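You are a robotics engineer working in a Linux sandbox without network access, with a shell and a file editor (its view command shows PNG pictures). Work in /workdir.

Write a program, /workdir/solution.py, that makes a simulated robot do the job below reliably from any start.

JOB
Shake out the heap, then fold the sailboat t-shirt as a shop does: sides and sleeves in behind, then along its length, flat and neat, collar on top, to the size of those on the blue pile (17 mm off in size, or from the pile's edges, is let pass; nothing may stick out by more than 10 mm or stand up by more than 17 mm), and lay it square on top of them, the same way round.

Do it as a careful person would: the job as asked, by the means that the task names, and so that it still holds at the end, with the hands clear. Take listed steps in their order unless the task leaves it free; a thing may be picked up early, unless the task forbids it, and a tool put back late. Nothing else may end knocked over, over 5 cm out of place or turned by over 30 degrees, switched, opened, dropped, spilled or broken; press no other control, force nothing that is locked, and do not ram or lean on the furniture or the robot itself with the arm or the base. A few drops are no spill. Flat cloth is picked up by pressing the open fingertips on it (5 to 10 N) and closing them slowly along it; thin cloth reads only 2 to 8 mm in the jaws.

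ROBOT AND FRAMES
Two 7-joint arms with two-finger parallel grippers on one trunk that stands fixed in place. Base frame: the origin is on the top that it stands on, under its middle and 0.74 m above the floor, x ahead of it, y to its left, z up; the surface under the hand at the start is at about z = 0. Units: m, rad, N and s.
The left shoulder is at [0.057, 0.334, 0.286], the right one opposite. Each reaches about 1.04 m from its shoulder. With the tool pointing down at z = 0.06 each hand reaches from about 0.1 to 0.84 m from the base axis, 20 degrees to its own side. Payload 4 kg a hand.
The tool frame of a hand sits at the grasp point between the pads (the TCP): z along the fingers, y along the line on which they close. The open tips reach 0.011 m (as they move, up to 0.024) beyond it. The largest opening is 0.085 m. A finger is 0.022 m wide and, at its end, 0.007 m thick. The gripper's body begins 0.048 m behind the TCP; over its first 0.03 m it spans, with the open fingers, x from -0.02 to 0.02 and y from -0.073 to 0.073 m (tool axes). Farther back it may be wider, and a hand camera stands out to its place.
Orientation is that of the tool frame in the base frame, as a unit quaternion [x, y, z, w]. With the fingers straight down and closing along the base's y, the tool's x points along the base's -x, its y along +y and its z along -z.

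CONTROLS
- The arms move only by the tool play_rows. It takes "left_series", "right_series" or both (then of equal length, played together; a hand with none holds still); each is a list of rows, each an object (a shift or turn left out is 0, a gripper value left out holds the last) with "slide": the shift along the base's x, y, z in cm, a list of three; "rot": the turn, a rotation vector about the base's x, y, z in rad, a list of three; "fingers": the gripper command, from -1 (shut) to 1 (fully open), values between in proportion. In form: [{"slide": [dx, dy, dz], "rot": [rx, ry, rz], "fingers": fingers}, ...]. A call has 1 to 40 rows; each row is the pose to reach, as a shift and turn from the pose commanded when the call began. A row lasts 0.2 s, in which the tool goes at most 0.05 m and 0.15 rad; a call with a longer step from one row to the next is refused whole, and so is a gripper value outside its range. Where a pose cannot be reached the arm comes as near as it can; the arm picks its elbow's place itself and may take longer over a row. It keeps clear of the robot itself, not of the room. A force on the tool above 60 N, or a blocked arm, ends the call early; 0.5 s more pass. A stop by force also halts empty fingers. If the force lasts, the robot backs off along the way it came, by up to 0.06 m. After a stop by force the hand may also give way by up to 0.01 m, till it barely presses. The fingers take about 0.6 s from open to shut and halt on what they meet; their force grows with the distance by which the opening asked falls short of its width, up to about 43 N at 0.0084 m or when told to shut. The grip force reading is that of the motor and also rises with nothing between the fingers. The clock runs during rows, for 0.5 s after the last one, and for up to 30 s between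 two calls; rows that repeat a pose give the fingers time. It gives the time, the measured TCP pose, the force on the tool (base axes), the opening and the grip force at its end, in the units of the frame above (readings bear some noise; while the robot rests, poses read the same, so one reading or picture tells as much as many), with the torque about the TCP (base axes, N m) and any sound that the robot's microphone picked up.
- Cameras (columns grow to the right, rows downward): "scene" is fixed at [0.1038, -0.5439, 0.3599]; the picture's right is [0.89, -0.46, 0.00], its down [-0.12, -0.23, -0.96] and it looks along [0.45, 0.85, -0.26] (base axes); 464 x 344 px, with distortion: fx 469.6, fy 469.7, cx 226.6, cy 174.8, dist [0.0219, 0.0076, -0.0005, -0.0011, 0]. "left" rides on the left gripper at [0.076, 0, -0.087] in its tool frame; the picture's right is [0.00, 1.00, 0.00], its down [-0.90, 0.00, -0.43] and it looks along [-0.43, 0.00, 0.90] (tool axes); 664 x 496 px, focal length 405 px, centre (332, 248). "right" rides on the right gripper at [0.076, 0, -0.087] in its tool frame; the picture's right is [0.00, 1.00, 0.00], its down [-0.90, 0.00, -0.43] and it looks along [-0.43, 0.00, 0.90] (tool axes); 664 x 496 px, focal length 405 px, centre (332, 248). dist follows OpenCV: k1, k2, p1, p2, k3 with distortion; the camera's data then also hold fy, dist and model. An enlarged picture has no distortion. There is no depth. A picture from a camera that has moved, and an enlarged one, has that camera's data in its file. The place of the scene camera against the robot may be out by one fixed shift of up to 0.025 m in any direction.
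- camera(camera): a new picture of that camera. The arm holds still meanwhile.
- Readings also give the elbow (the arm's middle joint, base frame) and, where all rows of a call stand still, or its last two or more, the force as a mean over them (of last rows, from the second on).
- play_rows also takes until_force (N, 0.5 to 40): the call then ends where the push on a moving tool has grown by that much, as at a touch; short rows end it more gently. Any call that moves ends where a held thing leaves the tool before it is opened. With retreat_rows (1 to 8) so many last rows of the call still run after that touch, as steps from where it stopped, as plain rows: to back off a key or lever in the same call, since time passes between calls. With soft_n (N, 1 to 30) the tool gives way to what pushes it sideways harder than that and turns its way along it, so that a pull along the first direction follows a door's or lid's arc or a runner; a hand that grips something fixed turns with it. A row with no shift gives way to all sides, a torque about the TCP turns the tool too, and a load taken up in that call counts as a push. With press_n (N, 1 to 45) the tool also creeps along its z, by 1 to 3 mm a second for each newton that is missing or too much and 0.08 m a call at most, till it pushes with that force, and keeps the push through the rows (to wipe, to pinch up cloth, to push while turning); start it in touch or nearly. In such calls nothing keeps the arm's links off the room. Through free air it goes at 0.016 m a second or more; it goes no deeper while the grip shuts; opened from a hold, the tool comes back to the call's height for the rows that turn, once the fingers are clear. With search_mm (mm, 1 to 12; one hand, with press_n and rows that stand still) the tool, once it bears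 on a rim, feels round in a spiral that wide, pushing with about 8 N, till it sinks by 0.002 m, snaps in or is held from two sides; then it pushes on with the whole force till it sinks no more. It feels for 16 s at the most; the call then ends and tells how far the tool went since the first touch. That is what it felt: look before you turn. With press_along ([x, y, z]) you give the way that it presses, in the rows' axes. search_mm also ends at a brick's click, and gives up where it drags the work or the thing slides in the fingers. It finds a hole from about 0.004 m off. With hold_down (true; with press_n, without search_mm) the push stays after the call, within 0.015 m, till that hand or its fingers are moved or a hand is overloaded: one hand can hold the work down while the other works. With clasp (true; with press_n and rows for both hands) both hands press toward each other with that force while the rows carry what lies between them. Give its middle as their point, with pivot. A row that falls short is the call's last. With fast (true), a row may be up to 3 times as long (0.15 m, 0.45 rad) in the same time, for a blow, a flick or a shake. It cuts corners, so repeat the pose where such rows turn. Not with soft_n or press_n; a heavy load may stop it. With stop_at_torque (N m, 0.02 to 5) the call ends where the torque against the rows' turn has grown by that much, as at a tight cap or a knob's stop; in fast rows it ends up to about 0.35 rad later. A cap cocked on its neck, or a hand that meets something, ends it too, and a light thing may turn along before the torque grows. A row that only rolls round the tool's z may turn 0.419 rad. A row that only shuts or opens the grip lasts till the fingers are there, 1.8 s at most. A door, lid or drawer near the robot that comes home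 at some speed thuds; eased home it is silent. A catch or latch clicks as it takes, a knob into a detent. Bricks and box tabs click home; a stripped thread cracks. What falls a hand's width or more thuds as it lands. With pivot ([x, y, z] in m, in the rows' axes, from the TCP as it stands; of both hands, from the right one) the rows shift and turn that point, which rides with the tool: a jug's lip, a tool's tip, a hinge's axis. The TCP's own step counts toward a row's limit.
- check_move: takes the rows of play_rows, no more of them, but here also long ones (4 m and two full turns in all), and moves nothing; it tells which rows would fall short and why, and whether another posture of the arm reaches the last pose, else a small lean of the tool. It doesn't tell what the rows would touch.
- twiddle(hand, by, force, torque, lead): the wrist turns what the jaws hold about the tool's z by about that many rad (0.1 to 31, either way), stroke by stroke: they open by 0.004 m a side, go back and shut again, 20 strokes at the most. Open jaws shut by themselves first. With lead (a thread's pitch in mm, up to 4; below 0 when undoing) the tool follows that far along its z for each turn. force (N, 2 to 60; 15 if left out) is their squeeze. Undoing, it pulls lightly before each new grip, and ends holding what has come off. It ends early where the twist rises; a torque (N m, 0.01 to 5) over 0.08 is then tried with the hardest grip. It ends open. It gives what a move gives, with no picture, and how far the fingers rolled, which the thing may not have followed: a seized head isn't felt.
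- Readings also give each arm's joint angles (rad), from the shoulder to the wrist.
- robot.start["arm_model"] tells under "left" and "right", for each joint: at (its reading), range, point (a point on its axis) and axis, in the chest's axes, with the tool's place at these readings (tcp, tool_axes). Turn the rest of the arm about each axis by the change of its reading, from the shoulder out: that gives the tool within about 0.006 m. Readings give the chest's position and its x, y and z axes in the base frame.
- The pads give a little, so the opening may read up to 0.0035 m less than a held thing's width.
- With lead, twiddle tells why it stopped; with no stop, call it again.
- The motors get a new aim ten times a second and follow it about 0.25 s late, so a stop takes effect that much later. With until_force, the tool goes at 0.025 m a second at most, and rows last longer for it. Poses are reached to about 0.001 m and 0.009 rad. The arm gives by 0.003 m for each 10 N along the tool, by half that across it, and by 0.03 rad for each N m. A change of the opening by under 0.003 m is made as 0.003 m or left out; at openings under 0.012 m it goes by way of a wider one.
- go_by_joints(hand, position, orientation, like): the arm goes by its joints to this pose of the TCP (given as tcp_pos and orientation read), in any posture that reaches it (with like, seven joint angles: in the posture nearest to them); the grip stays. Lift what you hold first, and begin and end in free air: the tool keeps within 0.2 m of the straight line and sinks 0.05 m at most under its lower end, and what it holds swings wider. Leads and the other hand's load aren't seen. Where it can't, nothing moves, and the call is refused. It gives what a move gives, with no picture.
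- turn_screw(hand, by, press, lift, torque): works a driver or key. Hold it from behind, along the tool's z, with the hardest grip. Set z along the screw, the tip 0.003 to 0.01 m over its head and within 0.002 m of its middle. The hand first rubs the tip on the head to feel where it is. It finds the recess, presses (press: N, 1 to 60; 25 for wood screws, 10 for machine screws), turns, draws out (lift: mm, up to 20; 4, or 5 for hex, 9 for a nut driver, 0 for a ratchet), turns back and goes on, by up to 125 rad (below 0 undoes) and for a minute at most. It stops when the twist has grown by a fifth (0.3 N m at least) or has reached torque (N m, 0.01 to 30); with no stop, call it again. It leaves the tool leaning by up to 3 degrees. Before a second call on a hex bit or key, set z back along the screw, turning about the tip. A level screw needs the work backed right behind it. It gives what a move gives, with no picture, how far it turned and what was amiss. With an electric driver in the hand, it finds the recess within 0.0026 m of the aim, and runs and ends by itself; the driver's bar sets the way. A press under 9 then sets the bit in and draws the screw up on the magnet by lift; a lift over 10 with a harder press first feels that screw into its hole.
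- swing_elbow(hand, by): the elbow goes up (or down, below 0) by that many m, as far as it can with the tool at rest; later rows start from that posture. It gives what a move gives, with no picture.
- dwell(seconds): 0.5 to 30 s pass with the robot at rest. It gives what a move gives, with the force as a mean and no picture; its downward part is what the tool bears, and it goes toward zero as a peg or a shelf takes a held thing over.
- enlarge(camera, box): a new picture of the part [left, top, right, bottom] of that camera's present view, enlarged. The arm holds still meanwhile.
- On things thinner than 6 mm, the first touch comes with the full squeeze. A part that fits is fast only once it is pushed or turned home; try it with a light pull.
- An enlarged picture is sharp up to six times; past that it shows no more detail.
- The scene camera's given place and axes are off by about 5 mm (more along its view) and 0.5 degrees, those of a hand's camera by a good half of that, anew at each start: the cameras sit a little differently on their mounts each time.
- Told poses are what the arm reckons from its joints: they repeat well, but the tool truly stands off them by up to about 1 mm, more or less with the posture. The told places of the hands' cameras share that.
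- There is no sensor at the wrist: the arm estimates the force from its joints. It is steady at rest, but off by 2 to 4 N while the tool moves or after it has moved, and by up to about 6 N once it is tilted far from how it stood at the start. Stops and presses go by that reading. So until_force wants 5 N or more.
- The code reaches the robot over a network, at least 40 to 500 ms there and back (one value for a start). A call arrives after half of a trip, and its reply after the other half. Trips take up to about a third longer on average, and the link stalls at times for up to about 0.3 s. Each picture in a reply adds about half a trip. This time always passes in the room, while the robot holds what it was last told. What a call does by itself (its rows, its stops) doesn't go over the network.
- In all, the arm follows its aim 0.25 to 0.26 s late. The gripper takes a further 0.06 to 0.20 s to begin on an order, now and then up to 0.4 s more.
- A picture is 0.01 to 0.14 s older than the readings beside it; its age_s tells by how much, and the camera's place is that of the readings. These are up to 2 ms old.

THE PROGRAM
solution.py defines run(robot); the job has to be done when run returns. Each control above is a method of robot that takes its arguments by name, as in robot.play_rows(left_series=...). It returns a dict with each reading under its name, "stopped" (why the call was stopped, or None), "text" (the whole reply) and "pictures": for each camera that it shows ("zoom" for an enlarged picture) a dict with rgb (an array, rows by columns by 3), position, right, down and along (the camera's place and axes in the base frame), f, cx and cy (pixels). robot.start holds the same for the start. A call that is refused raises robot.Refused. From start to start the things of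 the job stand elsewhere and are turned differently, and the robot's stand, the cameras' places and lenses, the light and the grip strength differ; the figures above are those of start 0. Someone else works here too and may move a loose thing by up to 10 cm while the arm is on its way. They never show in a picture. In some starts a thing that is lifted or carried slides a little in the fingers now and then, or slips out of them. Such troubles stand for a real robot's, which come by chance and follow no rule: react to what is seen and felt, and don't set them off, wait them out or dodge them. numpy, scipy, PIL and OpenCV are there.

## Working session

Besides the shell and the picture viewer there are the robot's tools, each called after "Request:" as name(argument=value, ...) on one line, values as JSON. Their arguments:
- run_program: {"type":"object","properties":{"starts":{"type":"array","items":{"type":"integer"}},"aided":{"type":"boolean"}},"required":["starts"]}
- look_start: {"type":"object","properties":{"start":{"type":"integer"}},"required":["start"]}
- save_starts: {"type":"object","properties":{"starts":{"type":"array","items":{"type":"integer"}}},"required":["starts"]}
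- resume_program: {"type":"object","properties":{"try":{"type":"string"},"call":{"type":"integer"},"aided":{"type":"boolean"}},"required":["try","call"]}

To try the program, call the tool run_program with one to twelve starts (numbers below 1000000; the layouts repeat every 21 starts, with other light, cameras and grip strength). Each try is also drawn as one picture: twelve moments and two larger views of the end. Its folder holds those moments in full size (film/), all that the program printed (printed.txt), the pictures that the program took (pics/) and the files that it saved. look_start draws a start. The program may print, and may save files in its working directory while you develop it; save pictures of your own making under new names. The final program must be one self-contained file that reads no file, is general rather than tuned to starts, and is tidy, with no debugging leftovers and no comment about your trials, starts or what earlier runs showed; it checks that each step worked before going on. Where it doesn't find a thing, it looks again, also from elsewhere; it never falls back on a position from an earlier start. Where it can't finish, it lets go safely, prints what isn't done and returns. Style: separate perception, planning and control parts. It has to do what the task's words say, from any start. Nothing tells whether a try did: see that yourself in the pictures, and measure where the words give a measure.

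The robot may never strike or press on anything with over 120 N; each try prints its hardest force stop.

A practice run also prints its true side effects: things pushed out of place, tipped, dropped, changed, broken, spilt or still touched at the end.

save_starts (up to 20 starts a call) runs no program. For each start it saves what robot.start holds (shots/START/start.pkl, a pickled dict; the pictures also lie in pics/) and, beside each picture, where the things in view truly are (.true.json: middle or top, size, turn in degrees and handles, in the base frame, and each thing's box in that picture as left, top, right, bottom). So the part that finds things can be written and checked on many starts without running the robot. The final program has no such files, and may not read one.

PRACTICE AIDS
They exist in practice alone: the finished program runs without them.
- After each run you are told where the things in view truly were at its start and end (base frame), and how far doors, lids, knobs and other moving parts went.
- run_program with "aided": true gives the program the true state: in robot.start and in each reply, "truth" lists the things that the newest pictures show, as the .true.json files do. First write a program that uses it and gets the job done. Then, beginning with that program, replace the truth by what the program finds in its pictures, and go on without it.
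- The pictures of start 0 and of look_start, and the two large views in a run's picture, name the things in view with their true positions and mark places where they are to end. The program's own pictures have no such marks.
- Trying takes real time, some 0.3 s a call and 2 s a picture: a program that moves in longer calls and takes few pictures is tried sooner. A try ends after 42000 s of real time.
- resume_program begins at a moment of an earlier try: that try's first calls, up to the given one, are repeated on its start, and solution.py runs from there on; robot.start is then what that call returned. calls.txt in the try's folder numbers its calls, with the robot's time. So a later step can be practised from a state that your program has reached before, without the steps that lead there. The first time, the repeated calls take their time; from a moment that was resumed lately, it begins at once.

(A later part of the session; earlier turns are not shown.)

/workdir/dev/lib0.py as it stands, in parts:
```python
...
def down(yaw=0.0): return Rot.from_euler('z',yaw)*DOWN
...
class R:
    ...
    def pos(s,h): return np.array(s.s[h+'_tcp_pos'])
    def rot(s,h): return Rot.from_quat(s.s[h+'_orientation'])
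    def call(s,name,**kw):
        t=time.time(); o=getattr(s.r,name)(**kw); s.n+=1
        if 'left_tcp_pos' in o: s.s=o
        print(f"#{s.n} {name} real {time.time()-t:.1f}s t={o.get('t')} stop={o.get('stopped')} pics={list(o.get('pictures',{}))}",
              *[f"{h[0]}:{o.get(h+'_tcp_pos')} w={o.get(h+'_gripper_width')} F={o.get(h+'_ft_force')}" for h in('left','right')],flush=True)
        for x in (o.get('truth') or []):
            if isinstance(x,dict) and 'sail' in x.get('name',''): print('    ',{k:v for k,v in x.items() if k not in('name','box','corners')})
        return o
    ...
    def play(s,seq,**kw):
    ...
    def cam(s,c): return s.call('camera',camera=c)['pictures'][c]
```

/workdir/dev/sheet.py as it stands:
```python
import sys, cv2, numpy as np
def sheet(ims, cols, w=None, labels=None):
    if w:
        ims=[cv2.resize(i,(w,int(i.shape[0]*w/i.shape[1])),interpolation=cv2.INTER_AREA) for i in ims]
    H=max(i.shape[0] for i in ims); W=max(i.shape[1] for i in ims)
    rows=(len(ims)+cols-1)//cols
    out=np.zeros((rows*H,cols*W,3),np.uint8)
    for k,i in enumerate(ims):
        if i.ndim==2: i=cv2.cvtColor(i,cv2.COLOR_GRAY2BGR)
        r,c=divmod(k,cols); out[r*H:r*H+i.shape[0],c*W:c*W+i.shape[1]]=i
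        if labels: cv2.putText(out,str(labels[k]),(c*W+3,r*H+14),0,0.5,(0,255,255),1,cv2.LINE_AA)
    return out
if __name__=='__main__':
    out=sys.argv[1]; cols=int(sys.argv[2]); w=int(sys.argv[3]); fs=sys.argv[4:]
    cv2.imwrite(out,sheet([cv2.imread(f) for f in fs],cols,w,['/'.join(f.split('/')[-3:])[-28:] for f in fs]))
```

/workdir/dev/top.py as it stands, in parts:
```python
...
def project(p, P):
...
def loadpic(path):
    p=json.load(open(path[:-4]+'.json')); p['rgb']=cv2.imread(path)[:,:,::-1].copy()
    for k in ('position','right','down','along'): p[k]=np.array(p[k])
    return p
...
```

View /workdir/runs/004_start0/film.png

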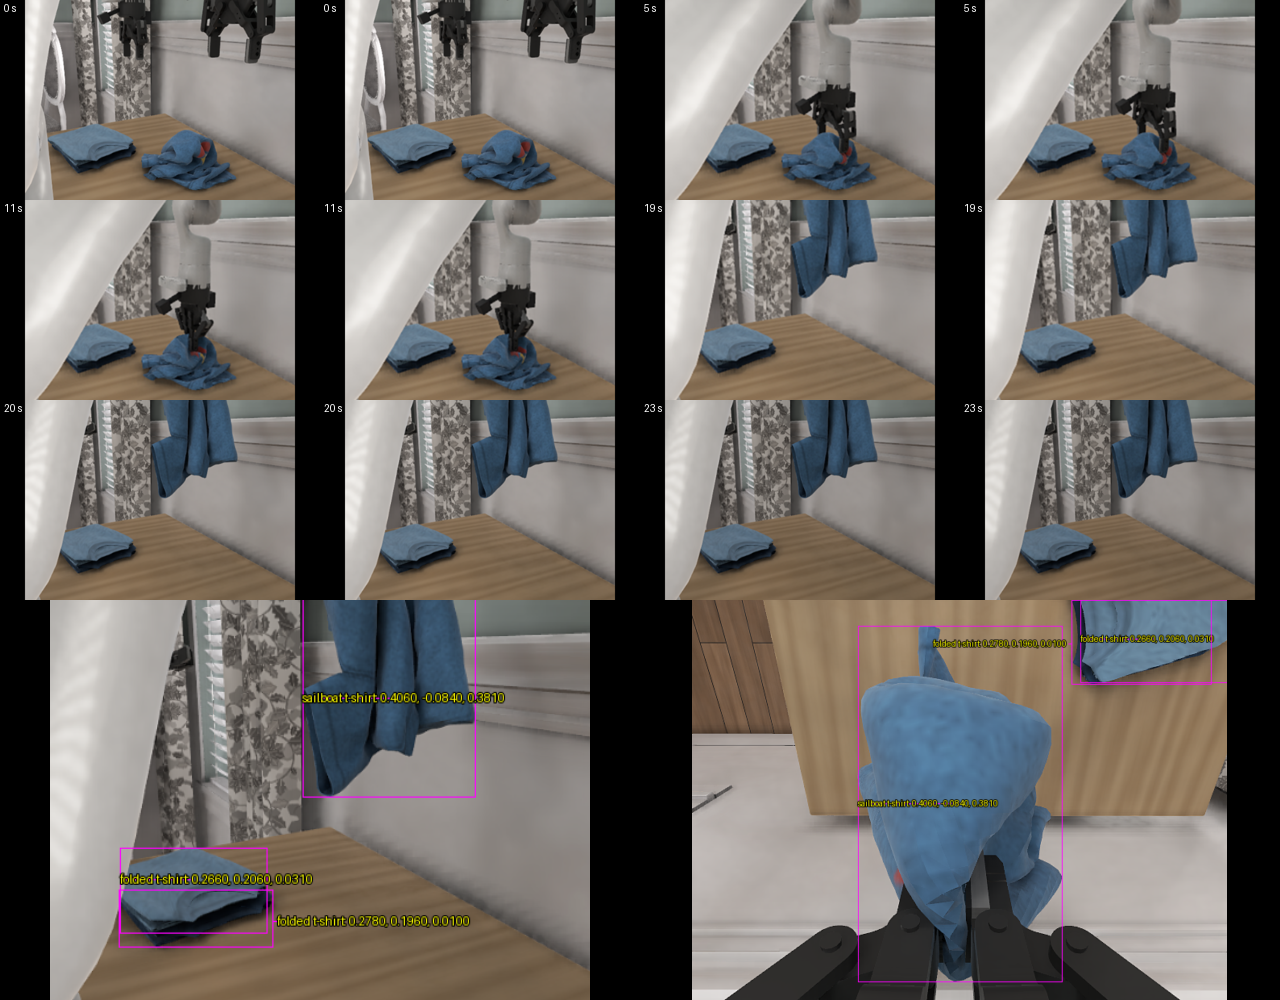

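```bash
cd /workdir; python3 dev/sheet.py view/a.png 2 664 runs/004_start0/pics/{002_right,011_left,012_scene,013_zoom}.png; top -bn1 | head -15; python3 -c "import mujoco; print(mujoco.__version__)"; lscpu | head -20
```

```text
top - 07:54:08 up 19 min,  0 users,  load average: 0.00, 0.00, 0.00
Tasks: 80 total, 1 running, 79 sleep, 0 d-sleep, 0 stopped, 0 zombie
%Cpu(s):  0.0 us,  2.4 sy,  0.0 ni, 95.1 id,  0.0 wa,  0.0 hi,  0.0 si,  2.4 st 
MiB Mem :   3984.7 total,   3681.7 free,    297.3 used,    223.9 buff/cache     
MiB Swap:      0.0 total,      0.0 free,      0.0 used.   3687.4 avail Mem 

  PID USER      PR  NI    VIRT    RES    SHR S  %CPU  %MEM     TIME+ COMMAND
    1 root      10 -10   64652  12576   9928 S   0.0   0.3   0:03.76 process_a+
    2 root      20   0       0      0      0 S   0.0   0.0   0:00.00 kthreadd
    3 root      20   0       0      0      0 S   0.0   0.0   0:00.00 pool_work+
    4 root       0 -20       0      0      0 I   0.0   0.0   0:00.00 kworker/R+
    5 root       0 -20       0      0      0 I   0.0   0.0   0:00.00 kworker/R+
    6 root       0 -20       0      0      0 I   0.0   0.0   0:00.00 kworker/R+
    7 root       0 -20       0      0      0 I   0.0   0.0   0:00.00 kworker/R+
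    8 root       0 -20       0      0      0 I   0.0   0.0   0:00.00 kworker/R+
3.10.0bash: lscpu: command not found
```

View /workdir/view/a.png

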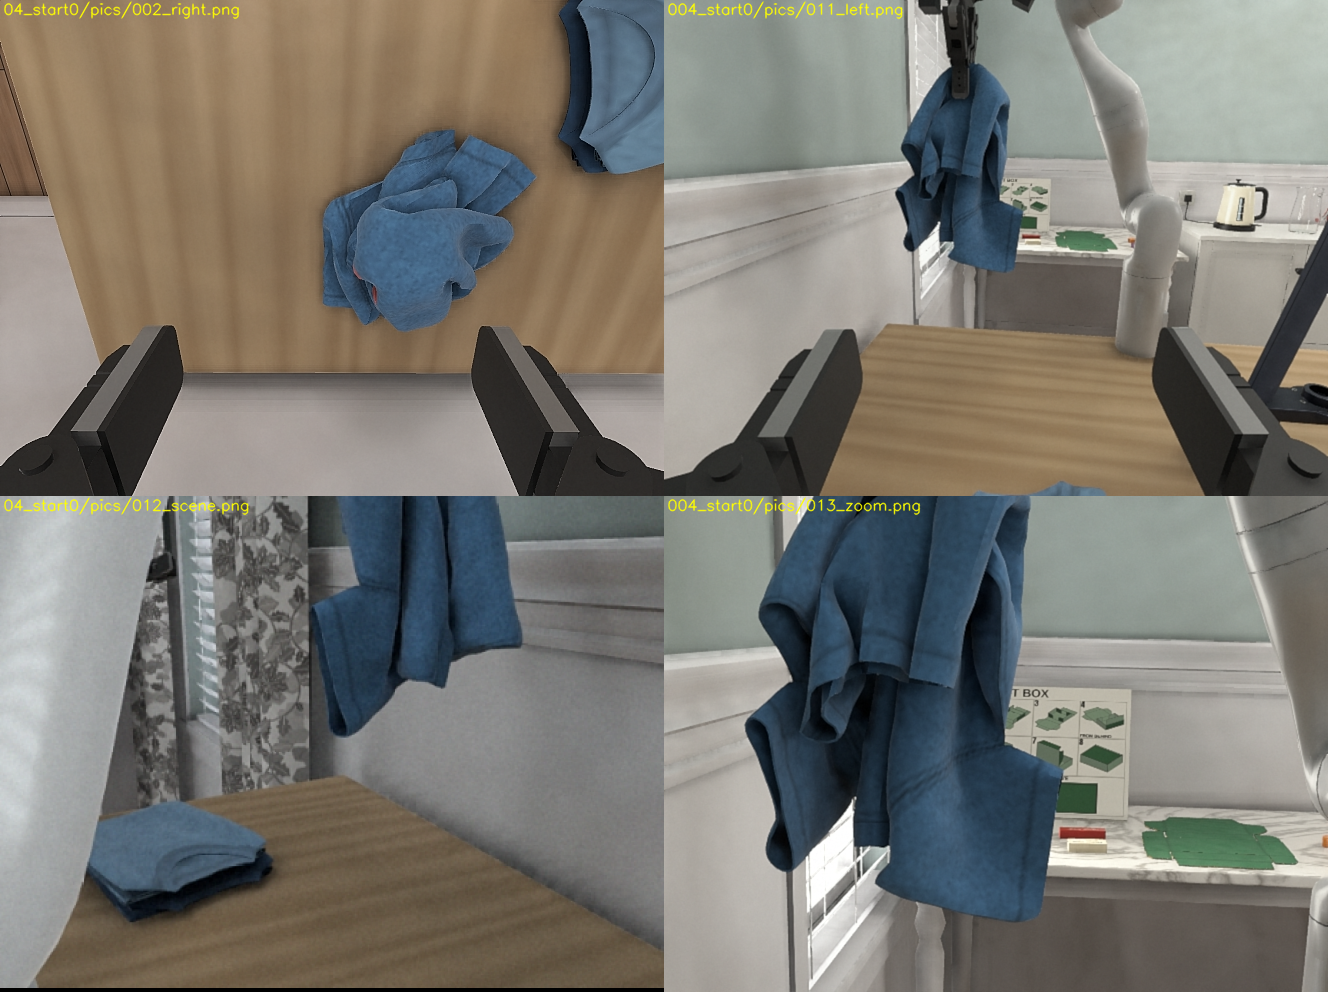

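```bash
cd /workdir; cat > dev/t1.py <<'EOF'
from top import *
from sheet import sheet
ims=[]
for path,s in [('runs/004_start0/pics/002_right.png',0),('shots/18/pics/000_left.png',18),('shots/8/pics/000_scene.png',8),('shots/14/pics/000_left.png',14),('shots/2/pics/000_scene.png',2),('shots/17/pics/000_right.png',17)]:
    p=loadpic(path); t=[x for c in ('right','left','scene') for x in json.load(open(f'shots/{s}/pics/000_{c}.true.json'))['things'] if 'sail' in x['name']][0]
    P=np.array(t['own_corners']+[t['neck'],t['centre']]); u,v=project(p,P)
    k=4; im=cv2.resize(p['rgb'][:,:,::-1],None,fx=k,fy=k,interpolation=cv2.INTER_CUBIC)
    im=np.clip(im*1.4,0,255).astype('u1')
    for i in range(5): cv2.circle(im,(int(u[i]*k),int(v[i]*k)),6,(0,255,255),2); cv2.putText(im,'H0 H1 S2 S3 N'.split()[i],(int(u[i]*k)+8,int(v[i]*k)),0,1,(0,255,255),2)
    ims.append(cv2.resize(cv2.getRectSubPix(im,(1000,1000),(float(u[5]*k),float(v[5]*k))),(640,640),interpolation=cv2.INTER_AREA))
cv2.imwrite('view/a.png',sheet(ims,3))
EOF
python3 dev/t1.py
```

```text
(no output)
```

View /workdir/view/a.png

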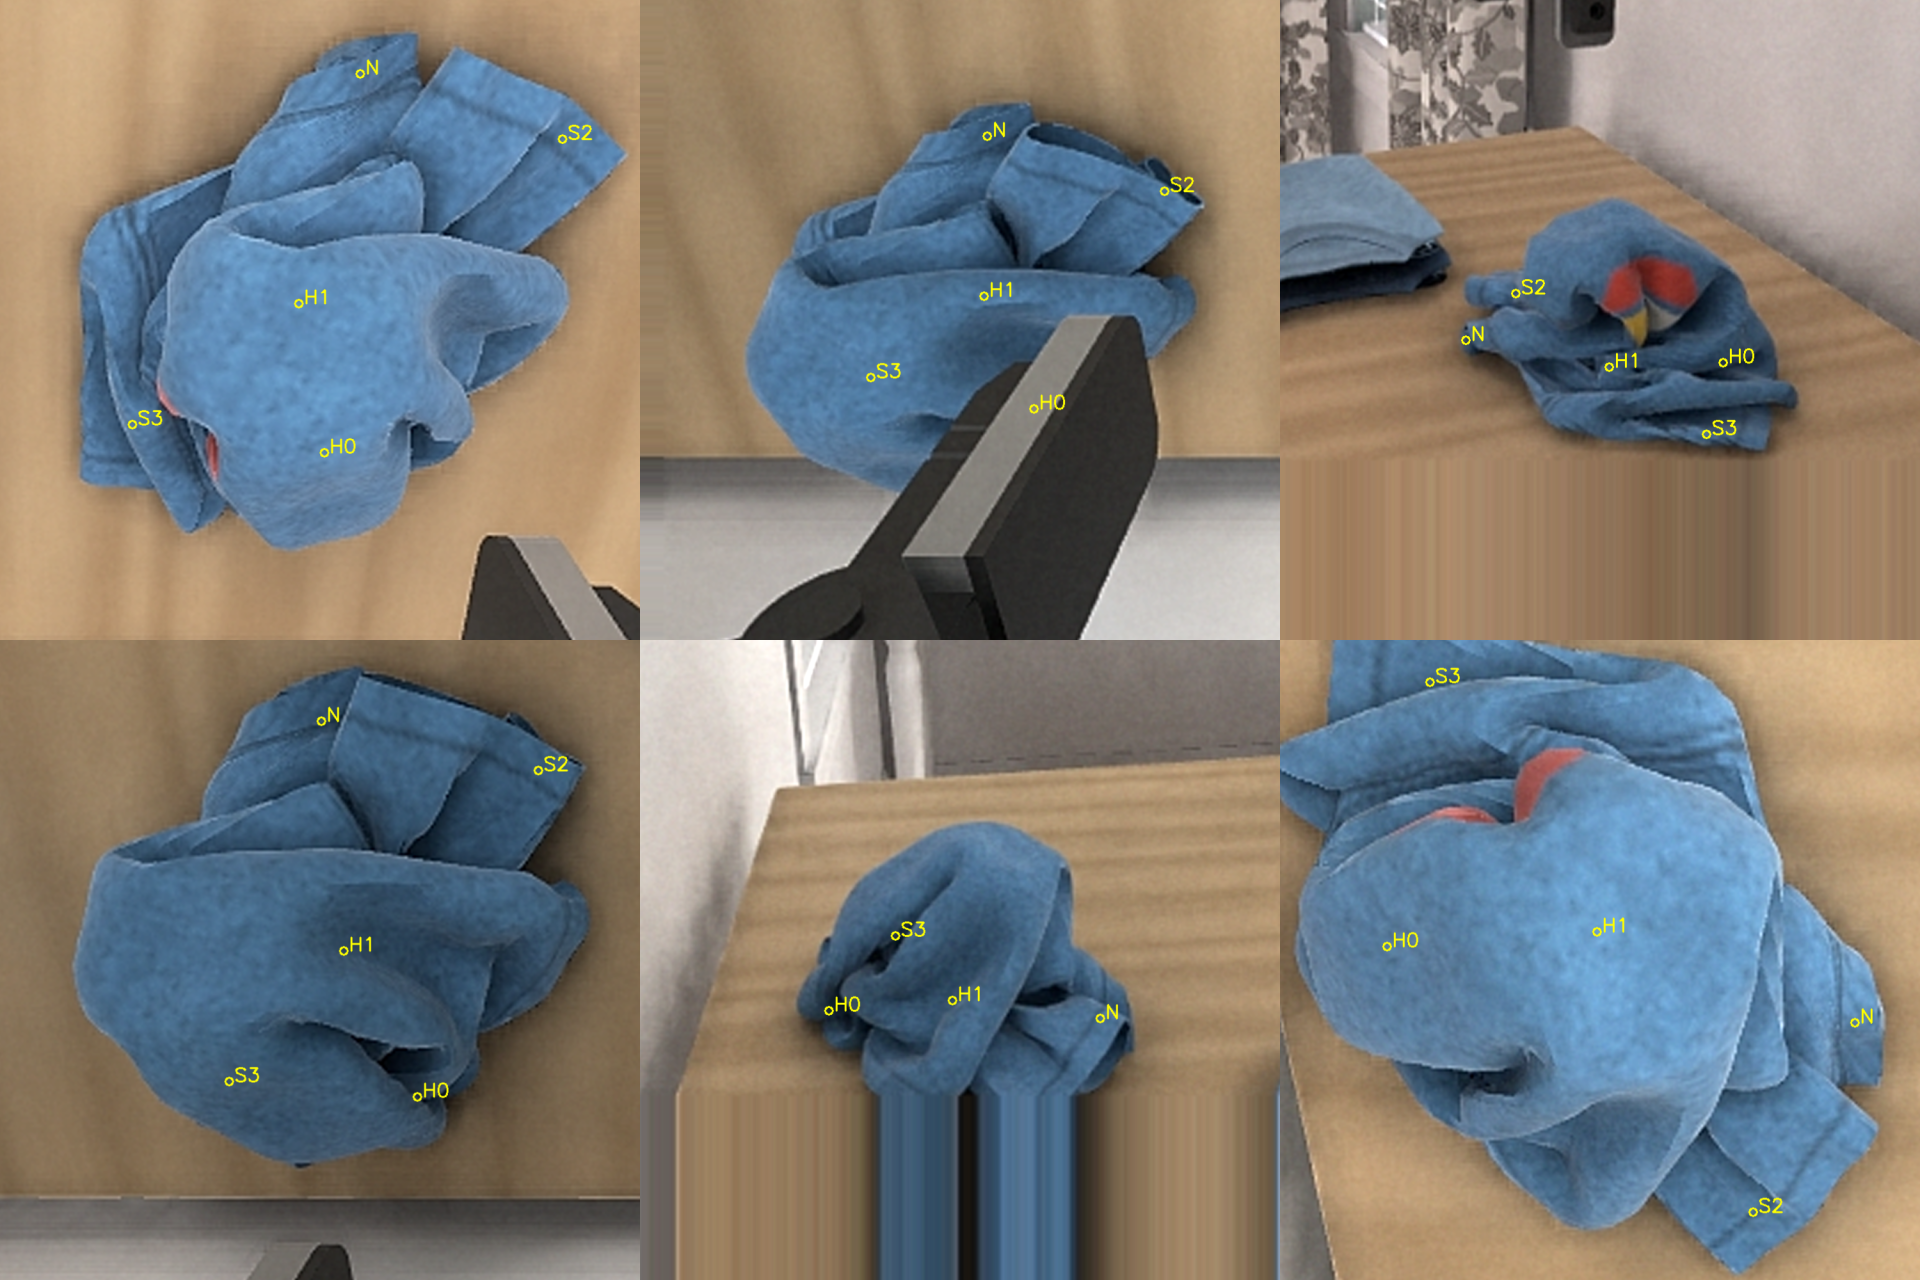

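```bash
cd /workdir; cat >> dev/lib0.py <<'EOF'
import pickle, glob
def which(robot):
    for f in glob.glob('/workdir/shots/*/start.pkl'):
        d=pickle.load(open(f,'rb'))
        if np.allclose(d['left_tcp_pos'],robot.start['left_tcp_pos'],atol=2e-3) and np.allclose(d['right_tcp_pos'],robot.start['right_tcp_pos'],atol=2e-3): return int(f.split('/')[-2])
def shirt(o): return [x for x in o['truth'] if 'sail' in x['name']][0]
def fing(w): return 2*w/0.085-1
def ext(w): return 0.024-0.057*(1-np.sqrt(1-((w/2-0.005)/0.057)**2))
D=np.radians
EOF
cat > solution.py <<'EOF'
import sys; sys.path.insert(0,'/workdir/dev')
from lib0 import *
def run(robot):
    r=R(robot); S=which(robot); print('start',S, time.strftime('%X'))
    t=shirt(robot.start); s2,s3=np.array(t['own_corners'][2]),np.array(t['own_corners'][3])
    a=np.arctan2(*(s3-s2)[1::-1])-np.arctan2(-0.161,0.125); Rz=Rot.from_euler('z',a)
    gl=s2+Rz.apply([0,-0.014,0]); gr=s3+Rz.apply([0.010,-0.002,0])
    yl,yr=D(132)+a,a-D(5)
    w=0.055; up=np.array([0,0,1.])
    gl[2]=gr[2]=0
    r.path({'left':[(gl+up*0.2,down(yl),fing(w)),(gl+up*0.035,None,None)],'right':[(gr+up*0.2,down(yr),fing(w)),(gr+up*0.035,None,None)]},step=0.045)
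    ws=np.linspace(w,0,7)
    if S in (8,15):
        r.path({'left':[(gl+up*0.024,None,None)],'right':[(gr+up*0.024,None,None)]})
        rows=[{'fingers':fing(w)}]*3+[{'fingers':float(fing(x))} for x in ws]+[{'fingers':-1}]
        o=r.call('play_rows',left_series=rows,right_series=rows,press_n=7); print(o['text'])
    else:
        r.path({'left':[(gl+up*(ext(w)+0.000),None,None)],'right':[(gr+up*(ext(w)+0.000),None,None)]})
        o=r.play({h:[(g+up*(ext(x)-0.0005),r.rot(h),fing(x)) for x in ws] for h,g in(('left',gl),('right',gr))}); print(o['text'])
    r.cam('left'); r.cam('right')
    cy=-0.12; cx=0.45
    r.path({'left':[(gl+up*0.2,None,None),([cx,cy+0.19,0.47],down(D(90)),None)],'right':[(gr+up*0.2,None,None),([cx,cy-0.19,0.47],down(D(-90)),None)]},step=0.045)
    r.cam('scene')
    o=r.path({'left':[([cx,cy+0.29,0.47],None,None)],'right':[([cx,cy-0.29,0.47],None,None)]},step=0.005,until_force=5); print(o['text'])
    r.cam('scene'); r.cam('left')
    pl,pr=r.pos('left')-[0,0.012,0],r.pos('right')+[0,0.012,0]
    sh={8:[(0,0.08),(0,0.08),(0,-0.02),(0,-0.02),(0,0.08),(0,0.08),(0,0),(0,0)],12:[(0.06,0),(0.06,0),(-0.06,0),(-0.06,0),(0.06,0),(0.06,0),(0,0),(0,0)]}.get(S,[(0.05,0.03),(-0.05,-0.03),(0.05,0.03),(-0.05,-0.03),(0.05,0.03),(0,0)])
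    r.play({h:[(p+[dx,0,dz],r.rot(h),None) for dx,dz in sh] for h,p in(('left',pl),('right',pr))},fast=True)
    r.cam('scene')
    xs=[(0.68,0.42),(0.62,0.32),(0.45,0.10),(0.28,0.04)]
    r.path({h:[([x,p[1],z],None,None) for x,z in xs] for h,p in(('left',pl),('right',pr))},step=0.04)
    r.play({h:[(r.pos(h)+up*dz,r.rot(h),0.2) for dz in(0.001,0.002,0.003,0.03,0.07)] for h in('left','right')})
    r.path({'left':[([0.3,0.3,0.3],down(D(60)),None)],'right':[([0.45,cy,0.48],down(0),1)]},step=0.045)
    r.cam('right'); r.cam('scene'); print(time.strftime('%X'))
EOF
```

```text
(no output)
```

Request:
run_program(starts=[8,12,15,18], aided=true)

```text
start 8: the program ran to its end; ended at 25 s after 17 calls; force stops 0; side effects: none; picture: runs/005_start8/film.png
truly, at the start (base frame, m): sailboat t-shirt middle [0.635, -0.042, 0.032], its own corners (two of the hem, then the upper outer ends) [[0.71, -0.067, 0.001], [0.64, -0.047, 0.001], [0.626, 0.069, 0.001], [0.657, -0.133, 0.001]], the middle of its top edge [0.566, 0.011, 0.005], 21% lying open; folded t-shirt middle [0.487, 0.206, 0.031], turned -179.0 degrees; folded t-shirt middle [0.491, 0.196, 0.01], turned 178.0 degrees
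truly, at the end (base frame, m): sailboat t-shirt middle [0.473, -0.017, 0.028], its own corners (two of the hem, then the upper outer ends) [[0.474, -0.134, 0.001], [0.483, 0.061, 0.001], [0.526, 0.144, 0.046], [0.482, -0.186, 0.007]], the middle of its top edge [0.43, 0.034, 0.008], 26% lying open; folded t-shirt middle [0.487, 0.206, 0.031], turned -179.0 degrees; folded t-shirt middle [0.491, 0.196, 0.01], turned 178.0 degrees
], 'lies_open': 0.15, 'neck': [0.443, -0.126, 0.346]}
#11 play_rows real 57.4s t=17.6 stop=None pics=[] l:[0.4492, 0.0835, 0.5003] w=0.0055 F=[1.2, -1.2, -0.1] r:[0.4483, -0.3189, 0.5239] w=0.0064 F=[4.2, 1.0, -1.3]
     {'centre': [0.451, -0.138, 0.421], 'top_z': 0.517, 'own_corners': [[0.46, -0.28, 0.242], [0.456, 0.006, 0.26], [0.451, 0.094, 0.484], [0.445, -0.306, 0.496]], 'lies_open': 0.15, 'neck': [0.444, -0.131, 0.386]}
#12 camera real 4.2s t=None stop=None pics=['scene'] l:None w=None F=None r:None w=None F=None
     {'centre': [0.451, -0.138, 0.421], 'top_z': 0.517, 'own_corners': [[0.46, -0.281, 0.242], [0.455, 0.006, 0.26], [0.451, 0.094, 0.484], [0.445, -0.306, 0.496]], 'lies_open': 0.15, 'neck': [0.445, -0.131, 0.386]}
#13 play_rows real 28.3s t=18.9 stop=None pics=[] l:[0.4846, 0.0832, 0.4868] w=0.0055 F=[1.4, -1.5, -0.2] r:[0.5145, -0.3182, 0.4947] w=0.0064 F=[0.8, 2.7, 0.2]
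     {'centre': [0.51, -0.134, 0.4], 'top_z': 0.488, 'own_corners': [[0.558, -0.269, 0.219], [0.521, 0.015, 0.245], [0.486, 0.094, 0.471], [0.512, -0.305, 0.466]], 'lies_open': 0.21, 'neck': [0.497, -0.126, 0.364]}
#14 play_rows real 45.4s t=21.2 stop=None pics=[] l:[0.4842, 0.0834, 0.4889] w=0.0515 F=[1.4, -0.1, 0.6] r:[0.5137, -0.3189, 0.5019] w=0.0508 F=[1.1, 0.0, 1.5]
     {'centre': [0.473, -0.017, 0.028], 'top_z': 0.094, 'own_corners': [[0.474, -0.134, 0.001], [0.483, 0.061, 0.001], [0.526, 0.144, 0.046], [0.482, -0.186, 0.007]], 'lies_open': 0.26, 'neck': [0.43, 0.034, 0.008]}
#15 play_rows real 6.7s t=24.5 stop=None pics=[] l:[0.2993, 0.3002, 0.3001] w=0.0515 F=[2.2, -1.0, 0.6] r:[0.4497, -0.1191, 0.4802] w=0.0849 F=[2.2, 0.8, 1.8]
     {'centre': [0.473, -0.017, 0.028], 'top_z': 0.094, 'own_corners': [[0.474, -0.134, 0.001], [0.483, 0.061, 0.001], [0.526, 0.144, 0.046], [0.482, -0.186, 0.007]], 'lies_open': 0.26, 'neck': [0.43, 0.034, 0.008]}
#16 camera real 1.6s t=None stop=None pics=['right'] l:None w=None F=None r:None w=None F=None
     {'centre': [0.473, -0.017, 0.028], 'top_z': 0.094, 'own_corners': [[0.474, -0.134, 0.001], [0.483, 0.061, 0.001], [0.526, 0.144, 0.046], [0.482, -0.186, 0.007]], 'lies_open': 0.26, 'neck': [0.43, 0.034, 0.008]}
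#17 camera real 1.0s t=None stop=None pics=['scene'] l:None w=None F=None r:None w=None F=None
     {'centre': [0.473, -0.017, 0.028], 'top_z': 0.094, 'own_corners': [[0.474, -0.134, 0.001], [0.483, 0.061, 0.001], [0.526, 0.144, 0.046], [0.482, -0.186, 0.007]], 'lies_open': 0.26, 'neck': [0.43, 0.034, 0.008]}
08:04:12

start 12: the program ran to its end; ended at 37 s after 17 calls; force stops 0; side effects: none; picture: runs/005_start12/film.png
truly, at the start (base frame, m): sailboat t-shirt middle [0.646, -0.05, 0.032], its own corners (two of the hem, then the upper outer ends) [[0.725, -0.05, 0.001], [0.652, -0.054, 0.001], [0.601, 0.051, 0.001], [0.696, -0.13, 0.001]], the middle of its top edge [0.563, -0.023, 0.005], 21% lying open; folded t-shirt middle [0.521, 0.256, 0.031], turned -174.0 degrees; folded t-shirt middle [0.529, 0.244, 0.01], turned -177.0 degrees
truly, at the end (base frame, m): sailboat t-shirt middle [0.593, -0.141, 0.018], its own corners (two of the hem, then the upper outer ends) [[0.603, -0.261, 0.001], [0.564, -0.004, 0.004], [0.58, 0.07, 0.001], [0.557, -0.324, 0.004]], the middle of its top edge [0.544, -0.131, 0.016], 32% lying open; folded t-shirt middle [0.521, 0.256, 0.031], turned -174.0 degrees; folded t-shirt middle [0.529, 0.244, 0.01], turned -177.0 degrees
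pen': 0.16, 'neck': [0.443, -0.126, 0.348]}
#11 play_rows real 109.2s t=25.9 stop=None pics=[] l:[0.4494, 0.0784, 0.4657] w=0.0053 F=[-0.3, -0.5, 0.2] r:[0.4481, -0.3188, 0.4622] w=0.0057 F=[2.2, -0.2, -0.7]
     {'centre': [0.446, -0.134, 0.373], 'top_z': 0.469, 'own_corners': [[0.428, -0.262, 0.186], [0.447, 0.016, 0.224], [0.45, 0.091, 0.447], [0.448, -0.305, 0.441]], 'lies_open': 0.15, 'neck': [0.439, -0.125, 0.337]}
#12 camera real 10.9s t=None stop=None pics=['scene'] l:None w=None F=None r:None w=None F=None
     {'centre': [0.461, -0.135, 0.373], 'top_z': 0.468, 'own_corners': [[0.5, -0.264, 0.188], [0.494, 0.012, 0.226], [0.45, 0.09, 0.447], [0.448, -0.305, 0.44]], 'lies_open': 0.22, 'neck': [0.454, -0.126, 0.336]}
#13 play_rows real 58.4s t=28.4 stop=None pics=[] l:[0.564, 0.0785, 0.4428] w=0.0053 F=[-0.2, -2.0, 0.0] r:[0.6027, -0.3176, 0.4344] w=0.0057 F=[-0.6, 1.5, 0.7]
     {'centre': [0.593, -0.132, 0.348], 'top_z': 0.446, 'own_corners': [[0.643, -0.256, 0.16], [0.602, 0.019, 0.201], [0.565, 0.09, 0.424], [0.602, -0.304, 0.412]], 'lies_open': 0.2, 'neck': [0.583, -0.123, 0.311]}
#14 play_rows real 36.5s t=31.8 stop=None pics=[] l:[0.5634, 0.0794, 0.4463] w=0.0508 F=[-0.4, -0.7, 0.8] r:[0.6021, -0.3179, 0.4461] w=0.0517 F=[0.4, -1.6, 0.5]
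     {'centre': [0.593, -0.141, 0.018], 'top_z': 0.056, 'own_corners': [[0.603, -0.261, 0.001], [0.564, -0.004, 0.004], [0.58, 0.07, 0.001], [0.557, -0.324, 0.004]], 'lies_open': 0.32, 'neck': [0.544, -0.131, 0.016]}
#15 play_rows real 10.4s t=36.1 stop=None pics=[] l:[0.3008, 0.2999, 0.2999] w=0.0508 F=[0.0, -0.6, 0.7] r:[0.4498, -0.1211, 0.4803] w=0.0853 F=[0.3, -1.4, 1.2]
     {'centre': [0.593, -0.141, 0.018], 'top_z': 0.056, 'own_corners': [[0.603, -0.261, 0.001], [0.564, -0.004, 0.004], [0.58, 0.07, 0.001], [0.557, -0.324, 0.004]], 'lies_open': 0.32, 'neck': [0.544, -0.131, 0.016]}
#16 camera real 1.8s t=None stop=None pics=['right'] l:None w=None F=None r:None w=None F=None
     {'centre': [0.593, -0.141, 0.018], 'top_z': 0.056, 'own_corners': [[0.603, -0.261, 0.001], [0.564, -0.004, 0.004], [0.58, 0.07, 0.001], [0.557, -0.324, 0.004]], 'lies_open': 0.32, 'neck': [0.544, -0.131, 0.016]}
#17 camera real 1.9s t=None stop=None pics=['scene'] l:None w=None F=None r:None w=None F=None
     {'centre': [0.593, -0.141, 0.018], 'top_z': 0.056, 'own_corners': [[0.603, -0.261, 0.001], [0.564, -0.004, 0.004], [0.58, 0.07, 0.001], [0.557, -0.324, 0.004]], 'lies_open': 0.32, 'neck': [0.544, -0.131, 0.016]}
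08:08:47

start 15: the program ran to its end; ended at 31 s after 17 calls; force stops 0; side effects: none; picture: runs/005_start15/film.png
truly, at the start (base frame, m): sailboat t-shirt middle [0.644, -0.038, 0.032], its own corners (two of the hem, then the upper outer ends) [[0.723, -0.032, 0.001], [0.651, -0.042, 0.001], [0.592, 0.059, 0.001], [0.701, -0.114, 0.001]], the middle of its top edge [0.56, -0.018, 0.005], 20% lying open; folded t-shirt middle [0.441, 0.162, 0.031], turned -169.0 degrees; folded t-shirt middle [0.453, 0.151, 0.01], turned -172.0 degrees
truly, at the end (base frame, m): sailboat t-shirt middle [0.515, -0.047, 0.026], its own corners (two of the hem, then the upper outer ends) [[0.557, -0.162, 0.002], [0.517, 0.042, 0.001], [0.55, 0.15, 0.024], [0.474, -0.22, 0.001]], the middle of its top edge [0.464, 0.012, 0.002], 29% lying open; folded t-shirt middle [0.441, 0.162, 0.031], turned -169.0 degrees; folded t-shirt middle [0.453, 0.151, 0.01], turned -172.0 degrees
.44]], 'lies_open': 0.15, 'neck': [0.449, -0.125, 0.347]}
#11 play_rows real 56.3s t=22.8 stop=None pics=[] l:[0.4834, 0.0799, 0.4854] w=0.0049 F=[-1.2, 0.1, -1.6] r:[0.4994, -0.3157, 0.4962] w=0.0053 F=[0.4, 1.0, -0.2]
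     {'centre': [0.496, -0.135, 0.399], 'top_z': 0.49, 'own_corners': [[0.511, -0.273, 0.217], [0.488, 0.012, 0.24], [0.484, 0.092, 0.461], [0.498, -0.302, 0.47]], 'lies_open': 0.14, 'neck': [0.49, -0.126, 0.363]}
#12 camera real 5.0s t=None stop=None pics=['scene'] l:None w=None F=None r:None w=None F=None
     {'centre': [0.496, -0.135, 0.399], 'top_z': 0.49, 'own_corners': [[0.511, -0.272, 0.217], [0.488, 0.012, 0.239], [0.484, 0.092, 0.461], [0.498, -0.302, 0.47]], 'lies_open': 0.14, 'neck': [0.491, -0.126, 0.362]}
#13 play_rows real 32.8s t=23.9 stop=None pics=[] l:[0.5048, 0.0794, 0.4771] w=0.0049 F=[-0.6, -1.2, 0.1] r:[0.529, -0.3155, 0.4842] w=0.0053 F=[-0.7, 1.0, 0.1]
     {'centre': [0.526, -0.134, 0.389], 'top_z': 0.481, 'own_corners': [[0.562, -0.268, 0.206], [0.527, 0.009, 0.23], [0.505, 0.092, 0.452], [0.527, -0.302, 0.458]], 'lies_open': 0.19, 'neck': [0.516, -0.125, 0.352]}
#14 play_rows real 85.4s t=27.4 stop=None pics=[] l:[0.5046, 0.0798, 0.4793] w=0.0513 F=[0.1, -0.4, -1.1] r:[0.5269, -0.3165, 0.5043] w=0.0509 F=[-0.1, -0.3, 0.2]
     {'centre': [0.515, -0.047, 0.026], 'top_z': 0.089, 'own_corners': [[0.557, -0.162, 0.002], [0.517, 0.042, 0.001], [0.55, 0.15, 0.024], [0.474, -0.22, 0.001]], 'lies_open': 0.29, 'neck': [0.464, 0.012, 0.002]}
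#15 play_rows real 7.9s t=30.6 stop=None pics=[] l:[0.2992, 0.3005, 0.2999] w=0.0513 F=[0.6, 0.5, 0.4] r:[0.4497, -0.1197, 0.4801] w=0.0847 F=[0.5, -0.4, 0.6]
     {'centre': [0.515, -0.047, 0.026], 'top_z': 0.089, 'own_corners': [[0.557, -0.162, 0.002], [0.517, 0.042, 0.001], [0.55, 0.15, 0.024], [0.474, -0.22, 0.001]], 'lies_open': 0.29, 'neck': [0.464, 0.012, 0.002]}
#16 camera real 1.8s t=None stop=None pics=['right'] l:None w=None F=None r:None w=None F=None
     {'centre': [0.515, -0.047, 0.026], 'top_z': 0.089, 'own_corners': [[0.557, -0.162, 0.002], [0.517, 0.042, 0.001], [0.55, 0.15, 0.024], [0.474, -0.22, 0.001]], 'lies_open': 0.29, 'neck': [0.464, 0.012, 0.002]}
#17 camera real 1.1s t=None stop=None pics=['scene'] l:None w=None F=None r:None w=None F=None
     {'centre': [0.515, -0.047, 0.026], 'top_z': 0.089, 'own_corners': [[0.557, -0.162, 0.002], [0.517, 0.042, 0.001], [0.55, 0.15, 0.024], [0.474, -0.22, 0.001]], 'lies_open': 0.29, 'neck': [0.464, 0.012, 0.002]}
08:07:51

start 18: the program ran to its end; ended at 31 s after 17 calls; force stops 0; side effects: none; picture: runs/005_start18/film.png
truly, at the start (base frame, m): sailboat t-shirt middle [0.62, -0.055, 0.032], its own corners (two of the hem, then the upper outer ends) [[0.699, -0.048, 0.001], [0.627, -0.059, 0.001], [0.567, 0.041, 0.001], [0.678, -0.13, 0.001]], the middle of its top edge [0.536, -0.036, 0.005], 21% lying open; folded t-shirt middle [0.437, 0.267, 0.031], turned 176.0 degrees; folded t-shirt middle [0.436, 0.257, 0.01], turned 173.0 degrees
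truly, at the end (base frame, m): sailboat t-shirt middle [0.5, -0.029, 0.02], its own corners (two of the hem, then the upper outer ends) [[0.529, -0.174, 0.001], [0.504, 0.049, 0.001], [0.539, 0.165, 0.022], [0.479, -0.211, 0.002]], the middle of its top edge [0.453, 0.016, 0.002], 30% lying open; folded t-shirt middle [0.437, 0.267, 0.031], turned 176.0 degrees; folded t-shirt middle [0.436, 0.257, 0.01], turned 173.0 degrees
], 'lies_open': 0.15, 'neck': [0.447, -0.128, 0.347]}
#11 play_rows real 52.8s t=23.4 stop=None pics=[] l:[0.4819, 0.085, 0.4852] w=0.0067 F=[0.6, -2.0, -0.4] r:[0.4987, -0.3207, 0.4936] w=0.006 F=[-0.9, 0.0, -1.9]
     {'centre': [0.494, -0.137, 0.395], 'top_z': 0.489, 'own_corners': [[0.509, -0.28, 0.214], [0.493, 0.01, 0.224], [0.483, 0.097, 0.471], [0.496, -0.306, 0.468]], 'lies_open': 0.14, 'neck': [0.49, -0.129, 0.363]}
#12 camera real 3.7s t=None stop=None pics=['scene'] l:None w=None F=None r:None w=None F=None
     {'centre': [0.494, -0.137, 0.395], 'top_z': 0.489, 'own_corners': [[0.509, -0.279, 0.214], [0.494, 0.011, 0.224], [0.483, 0.097, 0.471], [0.496, -0.306, 0.468]], 'lies_open': 0.14, 'neck': [0.491, -0.129, 0.362]}
#13 play_rows real 32.1s t=24.5 stop=None pics=[] l:[0.5036, 0.0852, 0.4781] w=0.0067 F=[0.2, -0.7, -2.3] r:[0.5283, -0.3196, 0.4818] w=0.006 F=[-3.0, -0.5, 0.9]
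     {'centre': [0.523, -0.136, 0.385], 'top_z': 0.479, 'own_corners': [[0.551, -0.277, 0.203], [0.532, 0.014, 0.215], [0.505, 0.097, 0.464], [0.526, -0.305, 0.456]], 'lies_open': 0.17, 'neck': [0.515, -0.127, 0.353]}
#14 play_rows real 48.6s t=27.6 stop=None pics=[] l:[0.5025, 0.0844, 0.4803] w=0.0512 F=[-0.9, 1.2, -0.6] r:[0.5272, -0.3207, 0.4963] w=0.0512 F=[-1.7, -1.8, -1.9]
     {'centre': [0.5, -0.029, 0.02], 'top_z': 0.062, 'own_corners': [[0.529, -0.174, 0.001], [0.504, 0.049, 0.001], [0.539, 0.165, 0.022], [0.479, -0.211, 0.002]], 'lies_open': 0.3, 'neck': [0.453, 0.016, 0.002]}
#15 play_rows real 10.0s t=30.8 stop=None pics=[] l:[0.2994, 0.3004, 0.2991] w=0.0512 F=[0.3, 0.5, 0.4] r:[0.4506, -0.1195, 0.4792] w=0.0852 F=[-0.2, -0.5, -1.0]
     {'centre': [0.5, -0.029, 0.02], 'top_z': 0.062, 'own_corners': [[0.529, -0.174, 0.001], [0.504, 0.049, 0.001], [0.539, 0.165, 0.022], [0.479, -0.211, 0.002]], 'lies_open': 0.3, 'neck': [0.453, 0.016, 0.002]}
#16 camera real 1.9s t=None stop=None pics=['right'] l:None w=None F=None r:None w=None F=None
     {'centre': [0.5, -0.029, 0.02], 'top_z': 0.062, 'own_corners': [[0.529, -0.174, 0.001], [0.504, 0.049, 0.001], [0.539, 0.165, 0.022], [0.479, -0.211, 0.002]], 'lies_open': 0.3, 'neck': [0.453, 0.016, 0.002]}
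#17 camera real 1.4s t=None stop=None pics=['scene'] l:None w=None F=None r:None w=None F=None
     {'centre': [0.5, -0.029, 0.02], 'top_z': 0.062, 'own_corners': [[0.529, -0.174, 0.001], [0.504, 0.049, 0.001], [0.539, 0.165, 0.022], [0.479, -0.211, 0.002]], 'lies_open': 0.3, 'neck': [0.453, 0.016, 0.002]}
08:06:59
```

```bash
cd /workdir; for s in 8 12; do grep -v "^     {" runs/005_start$s/printed.txt | grep '^#\|start' | cut -c1-260; done; grep -A6 -i "^#9\|^#5" runs/005_start8/printed.txt | cut -c1-300 | head -30; ls runs/005_start8/pics
```

```text
start 8 07:56:06
#1 play_rows real 16.2s t=4.2 stop=None pics=[] l:[0.6194, 0.0571, 0.0355] w=0.0552 F=[2.2, -0.8, 1.1] r:[0.6652, -0.1392, 0.0348] w=0.0552 F=[1.5, -0.7, 0.8]
#2 play_rows real 17.5s t=5.0 stop=None pics=[] l:[0.6191, 0.0566, 0.0232] w=0.0552 F=[2.0, -0.8, 1.1] r:[0.6644, -0.1403, 0.0255] w=0.0557 F=[1.9, 0.1, 2.7]
#3 play_rows real 133.8s t=9.5 stop=None pics=[] l:[0.6194, 0.0548, 0.0262] w=0.0055 F=[-0.3, -0.2, 6.8] r:[0.6662, -0.1389, 0.029] w=0.0064 F=[1.6, 2.0, 7.4]
#4 camera real 6.1s t=None stop=None pics=['left'] l:None w=None F=None r:None w=None F=None
#5 camera real 7.9s t=None stop=None pics=['right'] l:None w=None F=None r:None w=None F=None
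#6 play_rows real 96.3s t=13.2 stop=None pics=[] l:[0.4491, 0.072, 0.4654] w=0.0055 F=[2.2, 0.1, -0.3] r:[0.4478, -0.3116, 0.4654] w=0.0064 F=[1.8, 0.3, -0.5]
#7 camera real 4.5s t=None stop=None pics=['scene'] l:None w=None F=None r:None w=None F=None
#8 play_rows real 49.1s t=15.2 stop=stopped in row 6 (right hand): the force on the tool changed by as much as was asked; the commanded pose now lies on the row's line, as far along as the tool got pics=[] l:[0.4493, 0.0884, 0.4659] w=0.0055 F=[2.1, -2.7, -0.3
#9 camera real 4.0s t=None stop=None pics=['scene'] l:None w=None F=None r:None w=None F=None
#10 camera real 6.1s t=None stop=None pics=['left'] l:None w=None F=None r:None w=None F=None
#11 play_rows real 57.4s t=17.6 stop=None pics=[] l:[0.4492, 0.0835, 0.5003] w=0.0055 F=[1.2, -1.2, -0.1] r:[0.4483, -0.3189, 0.5239] w=0.0064 F=[4.2, 1.0, -1.3]
#12 camera real 4.2s t=None stop=None pics=['scene'] l:None w=None F=None r:None w=None F=None
#13 play_rows real 28.3s t=18.9 stop=None pics=[] l:[0.4846, 0.0832, 0.4868] w=0.0055 F=[1.4, -1.5, -0.2] r:[0.5145, -0.3182, 0.4947] w=0.0064 F=[0.8, 2.7, 0.2]
#14 play_rows real 45.4s t=21.2 stop=None pics=[] l:[0.4842, 0.0834, 0.4889] w=0.0515 F=[1.4, -0.1, 0.6] r:[0.5137, -0.3189, 0.5019] w=0.0508 F=[1.1, 0.0, 1.5]
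#15 play_rows real 6.7s t=24.5 stop=None pics=[] l:[0.2993, 0.3002, 0.3001] w=0.0515 F=[2.2, -1.0, 0.6] r:[0.4497, -0.1191, 0.4802] w=0.0849 F=[2.2, 0.8, 1.8]
#16 camera real 1.6s t=None stop=None pics=['right'] l:None w=None F=None r:None w=None F=None
#17 camera real 1.0s t=None stop=None pics=['scene'] l:None w=None F=None r:None w=None F=None
start 12 07:56:06
#1 play_rows real 21.0s t=5.1 stop=None pics=[] l:[0.5984, 0.0375, 0.0347] w=0.0552 F=[-0.7, 0.4, 0.8] r:[0.7054, -0.1338, 0.0346] w=0.0552 F=[2.0, -1.0, 1.0]
#2 play_rows real 18.8s t=6.1 stop=None pics=[] l:[0.5994, 0.0361, 0.0221] w=0.0556 F=[0.9, -1.5, 5.7] r:[0.7065, -0.1328, 0.0238] w=0.0561 F=[0.1, -0.6, 5.3]
#3 play_rows real 253.9s t=14.3 stop=None pics=[] l:[0.598, 0.0353, 0.0264] w=0.008 F=[-0.8, -1.8, 9.5] r:[0.7068, -0.1323, 0.0285] w=0.0061 F=[-0.3, -0.4, 11.2]
#4 camera real 11.8s t=None stop=None pics=['left'] l:None w=None F=None r:None w=None F=None
#5 camera real 17.2s t=None stop=None pics=['right'] l:None w=None F=None r:None w=None F=None
#6 play_rows real 118.2s t=18.9 stop=None pics=[] l:[0.449, 0.073, 0.4642] w=0.0053 F=[-0.7, -0.8, -0.2] r:[0.4471, -0.3127, 0.4607] w=0.0057 F=[0.5, 1.5, 0.4]
#7 camera real 9.7s t=None stop=None pics=['scene'] l:None w=None F=None r:None w=None F=None
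#8 play_rows real 61.0s t=21.4 stop=stopped in row 6 (right hand): the force on the tool changed by as much as was asked; the commanded pose now lies on the row's line, as far along as the tool got pics=[] l:[0.449, 0.0887, 0.4658] w=0.0053 F=[-0.8, -4.5, 0.4]
#9 camera real 8.3s t=None stop=None pics=['scene'] l:None w=None F=None r:None w=None F=None
#10 camera real 12.2s t=None stop=None pics=['left'] l:None w=None F=None r:None w=None F=None
#11 play_rows real 109.2s t=25.9 stop=None pics=[] l:[0.4494, 0.0784, 0.4657] w=0.0053 F=[-0.3, -0.5, 0.2] r:[0.4481, -0.3188, 0.4622] w=0.0057 F=[2.2, -0.2, -0.7]
#12 camera real 10.9s t=None stop=None pics=['scene'] l:None w=None F=None r:None w=None F=None
#13 play_rows real 58.4s t=28.4 stop=None pics=[] l:[0.564, 0.0785, 0.4428] w=0.0053 F=[-0.2, -2.0, 0.0] r:[0.6027, -0.3176, 0.4344] w=0.0057 F=[-0.6, 1.5, 0.7]
#14 play_rows real 36.5s t=31.8 stop=None pics=[] l:[0.5634, 0.0794, 0.4463] w=0.0508 F=[-0.4, -0.7, 0.8] r:[0.6021, -0.3179, 0.4461] w=0.0517 F=[0.4, -1.6, 0.5]
#15 play_rows real 10.4s t=36.1 stop=None pics=[] l:[0.3008, 0.2999, 0.2999] w=0.0508 F=[0.0, -0.6, 0.7] r:[0.4498, -0.1211, 0.4803] w=0.0853 F=[0.3, -1.4, 1.2]
#16 camera real 1.8s t=None stop=None pics=['right'] l:None w=None F=None r:None w=None F=None
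#17 camera real 1.9s t=None stop=None pics=['scene'] l:None w=None F=None r:None w=None F=None
#5 camera real 7.9s t=None stop=None pics=['right'] l:None w=None F=None r:None w=None F=None
     {'centre': [0.635, -0.042, 0.03], 'top_z': 0.107, 'own_corners': [[0.709, -0.069, 0.001], [0.64, -0.047, 0.001], [0.619, 0.066, 0.01], [0.654, -0.134, 0.001]], 'lies_open': 0.19, 'neck': [0.566, 0.013, 0.005]}
#6 play_rows real 96.3s t=13.2 stop=None pics=[] l:[0.4491, 0.072, 0.4654] w=0.0055 F=[2.2, 0.1, -0.3] r:[0.4478, -0.3116, 0.4654] w=0.0064 F=[1.8, 0.3, -0.5]
     {'centre': [0.448, -0.135, 0.367], 'top_z': 0.467, 'own_corners': [[0.442, -0.266, 0.18], [0.447, 0.014, 0.215], [0.45, 0.082, 0.449], [0.445, -0.299, 0.437]], 'lies_open': 0.15, 'neck': [0.442, -0.125, 0.33]}
#7 camera real 4.5s t=None stop=None pics=['scene'] l:None w=None F=None r:None w=None F=None
     {'centre': [0.45, -0.135, 0.367], 'top_z': 0.467, 'own_corners': [[0.455, -0.269, 0.18], [0.457, 0.008, 0.212], [0.45, 0.082, 0.449], [0.445, -0.299, 0.437]], 'lies_open': 0.16, 'neck': [0.435, -0.125, 0.331]}
#8 play_rows real 49.1s t=15.2 stop=stopped in row 6 (right hand): the force on the tool changed by as much as was asked; the commanded pose now lies on the row's line, as far along as the tool got pics=[] l:[0.4493, 0.0884, 0.4659] w=0.0055 F=[2.1, -2.7, -0.3] r:[0.4486, -0.3274, 0.4662] w=0.0064 F
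--
#9 camera real 4.0s t=None stop=None pics=['scene'] l:None w=None F=None r:None w=None F=None
     {'centre': [0.452, -0.136, 0.379], 'top_z': 0.467, 'own_corners': [[0.464, -0.266, 0.194], [0.459, 0.016, 0.228], [0.45, 0.099, 0.45], [0.446, -0.314, 0.438]], 'lies_open': 0.15, 'neck': [0.446, -0.126, 0.346]}
#10 camera real 6.1s t=None stop=None pics=['left'] l:None w=None F=None r:None w=None F=None
     {'centre': [0.452, -0.136, 0.379], 'top_z': 0.467, 'own_corners': [[0.466, -0.265, 0.194], [0.46, 0.015, 0.228], [0.45, 0.099, 0.45], [0.446, -0.314, 0.438]], 'lies_open': 0.15, 'neck': [0.443, -0.126, 0.346]}
#11 play_rows real 57.4s t=17.6 stop=None pics=[] l:[0.4492, 0.0835, 0.5003] w=0.0055 F=[1.2, -1.2, -0.1] r:[0.4483, -0.3189, 0.5239] w=0.0064 F=[4.2, 1.0, -1.3]
     {'centre': [0.451, -0.138, 0.421], 'top_z': 0.517, 'own_corners': [[0.46, -0.28, 0.242], [0.456, 0.006, 0.26], [0.451, 0.094, 0.484], [0.445, -0.306, 0.496]], 'lies_open': 0.15, 'neck': [0.444, -0.131, 0.386]}
#12 camera real 4.2s t=None stop=None pics=['scene'] l:None w=None F=None r:None w=None F=None
000_left.json
000_left.png
000_right.json
000_right.png
000_scene.json
000_scene.png
005_left.json
005_left.png
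006_right.json
006_right.png
009_scene.json
009_scene.png
011_scene.json
011_scene.png
012_left.json
012_left.png
014_scene.json
014_scene.png
019_right.json
019_right.png
020_scene.json
020_scene.png
```

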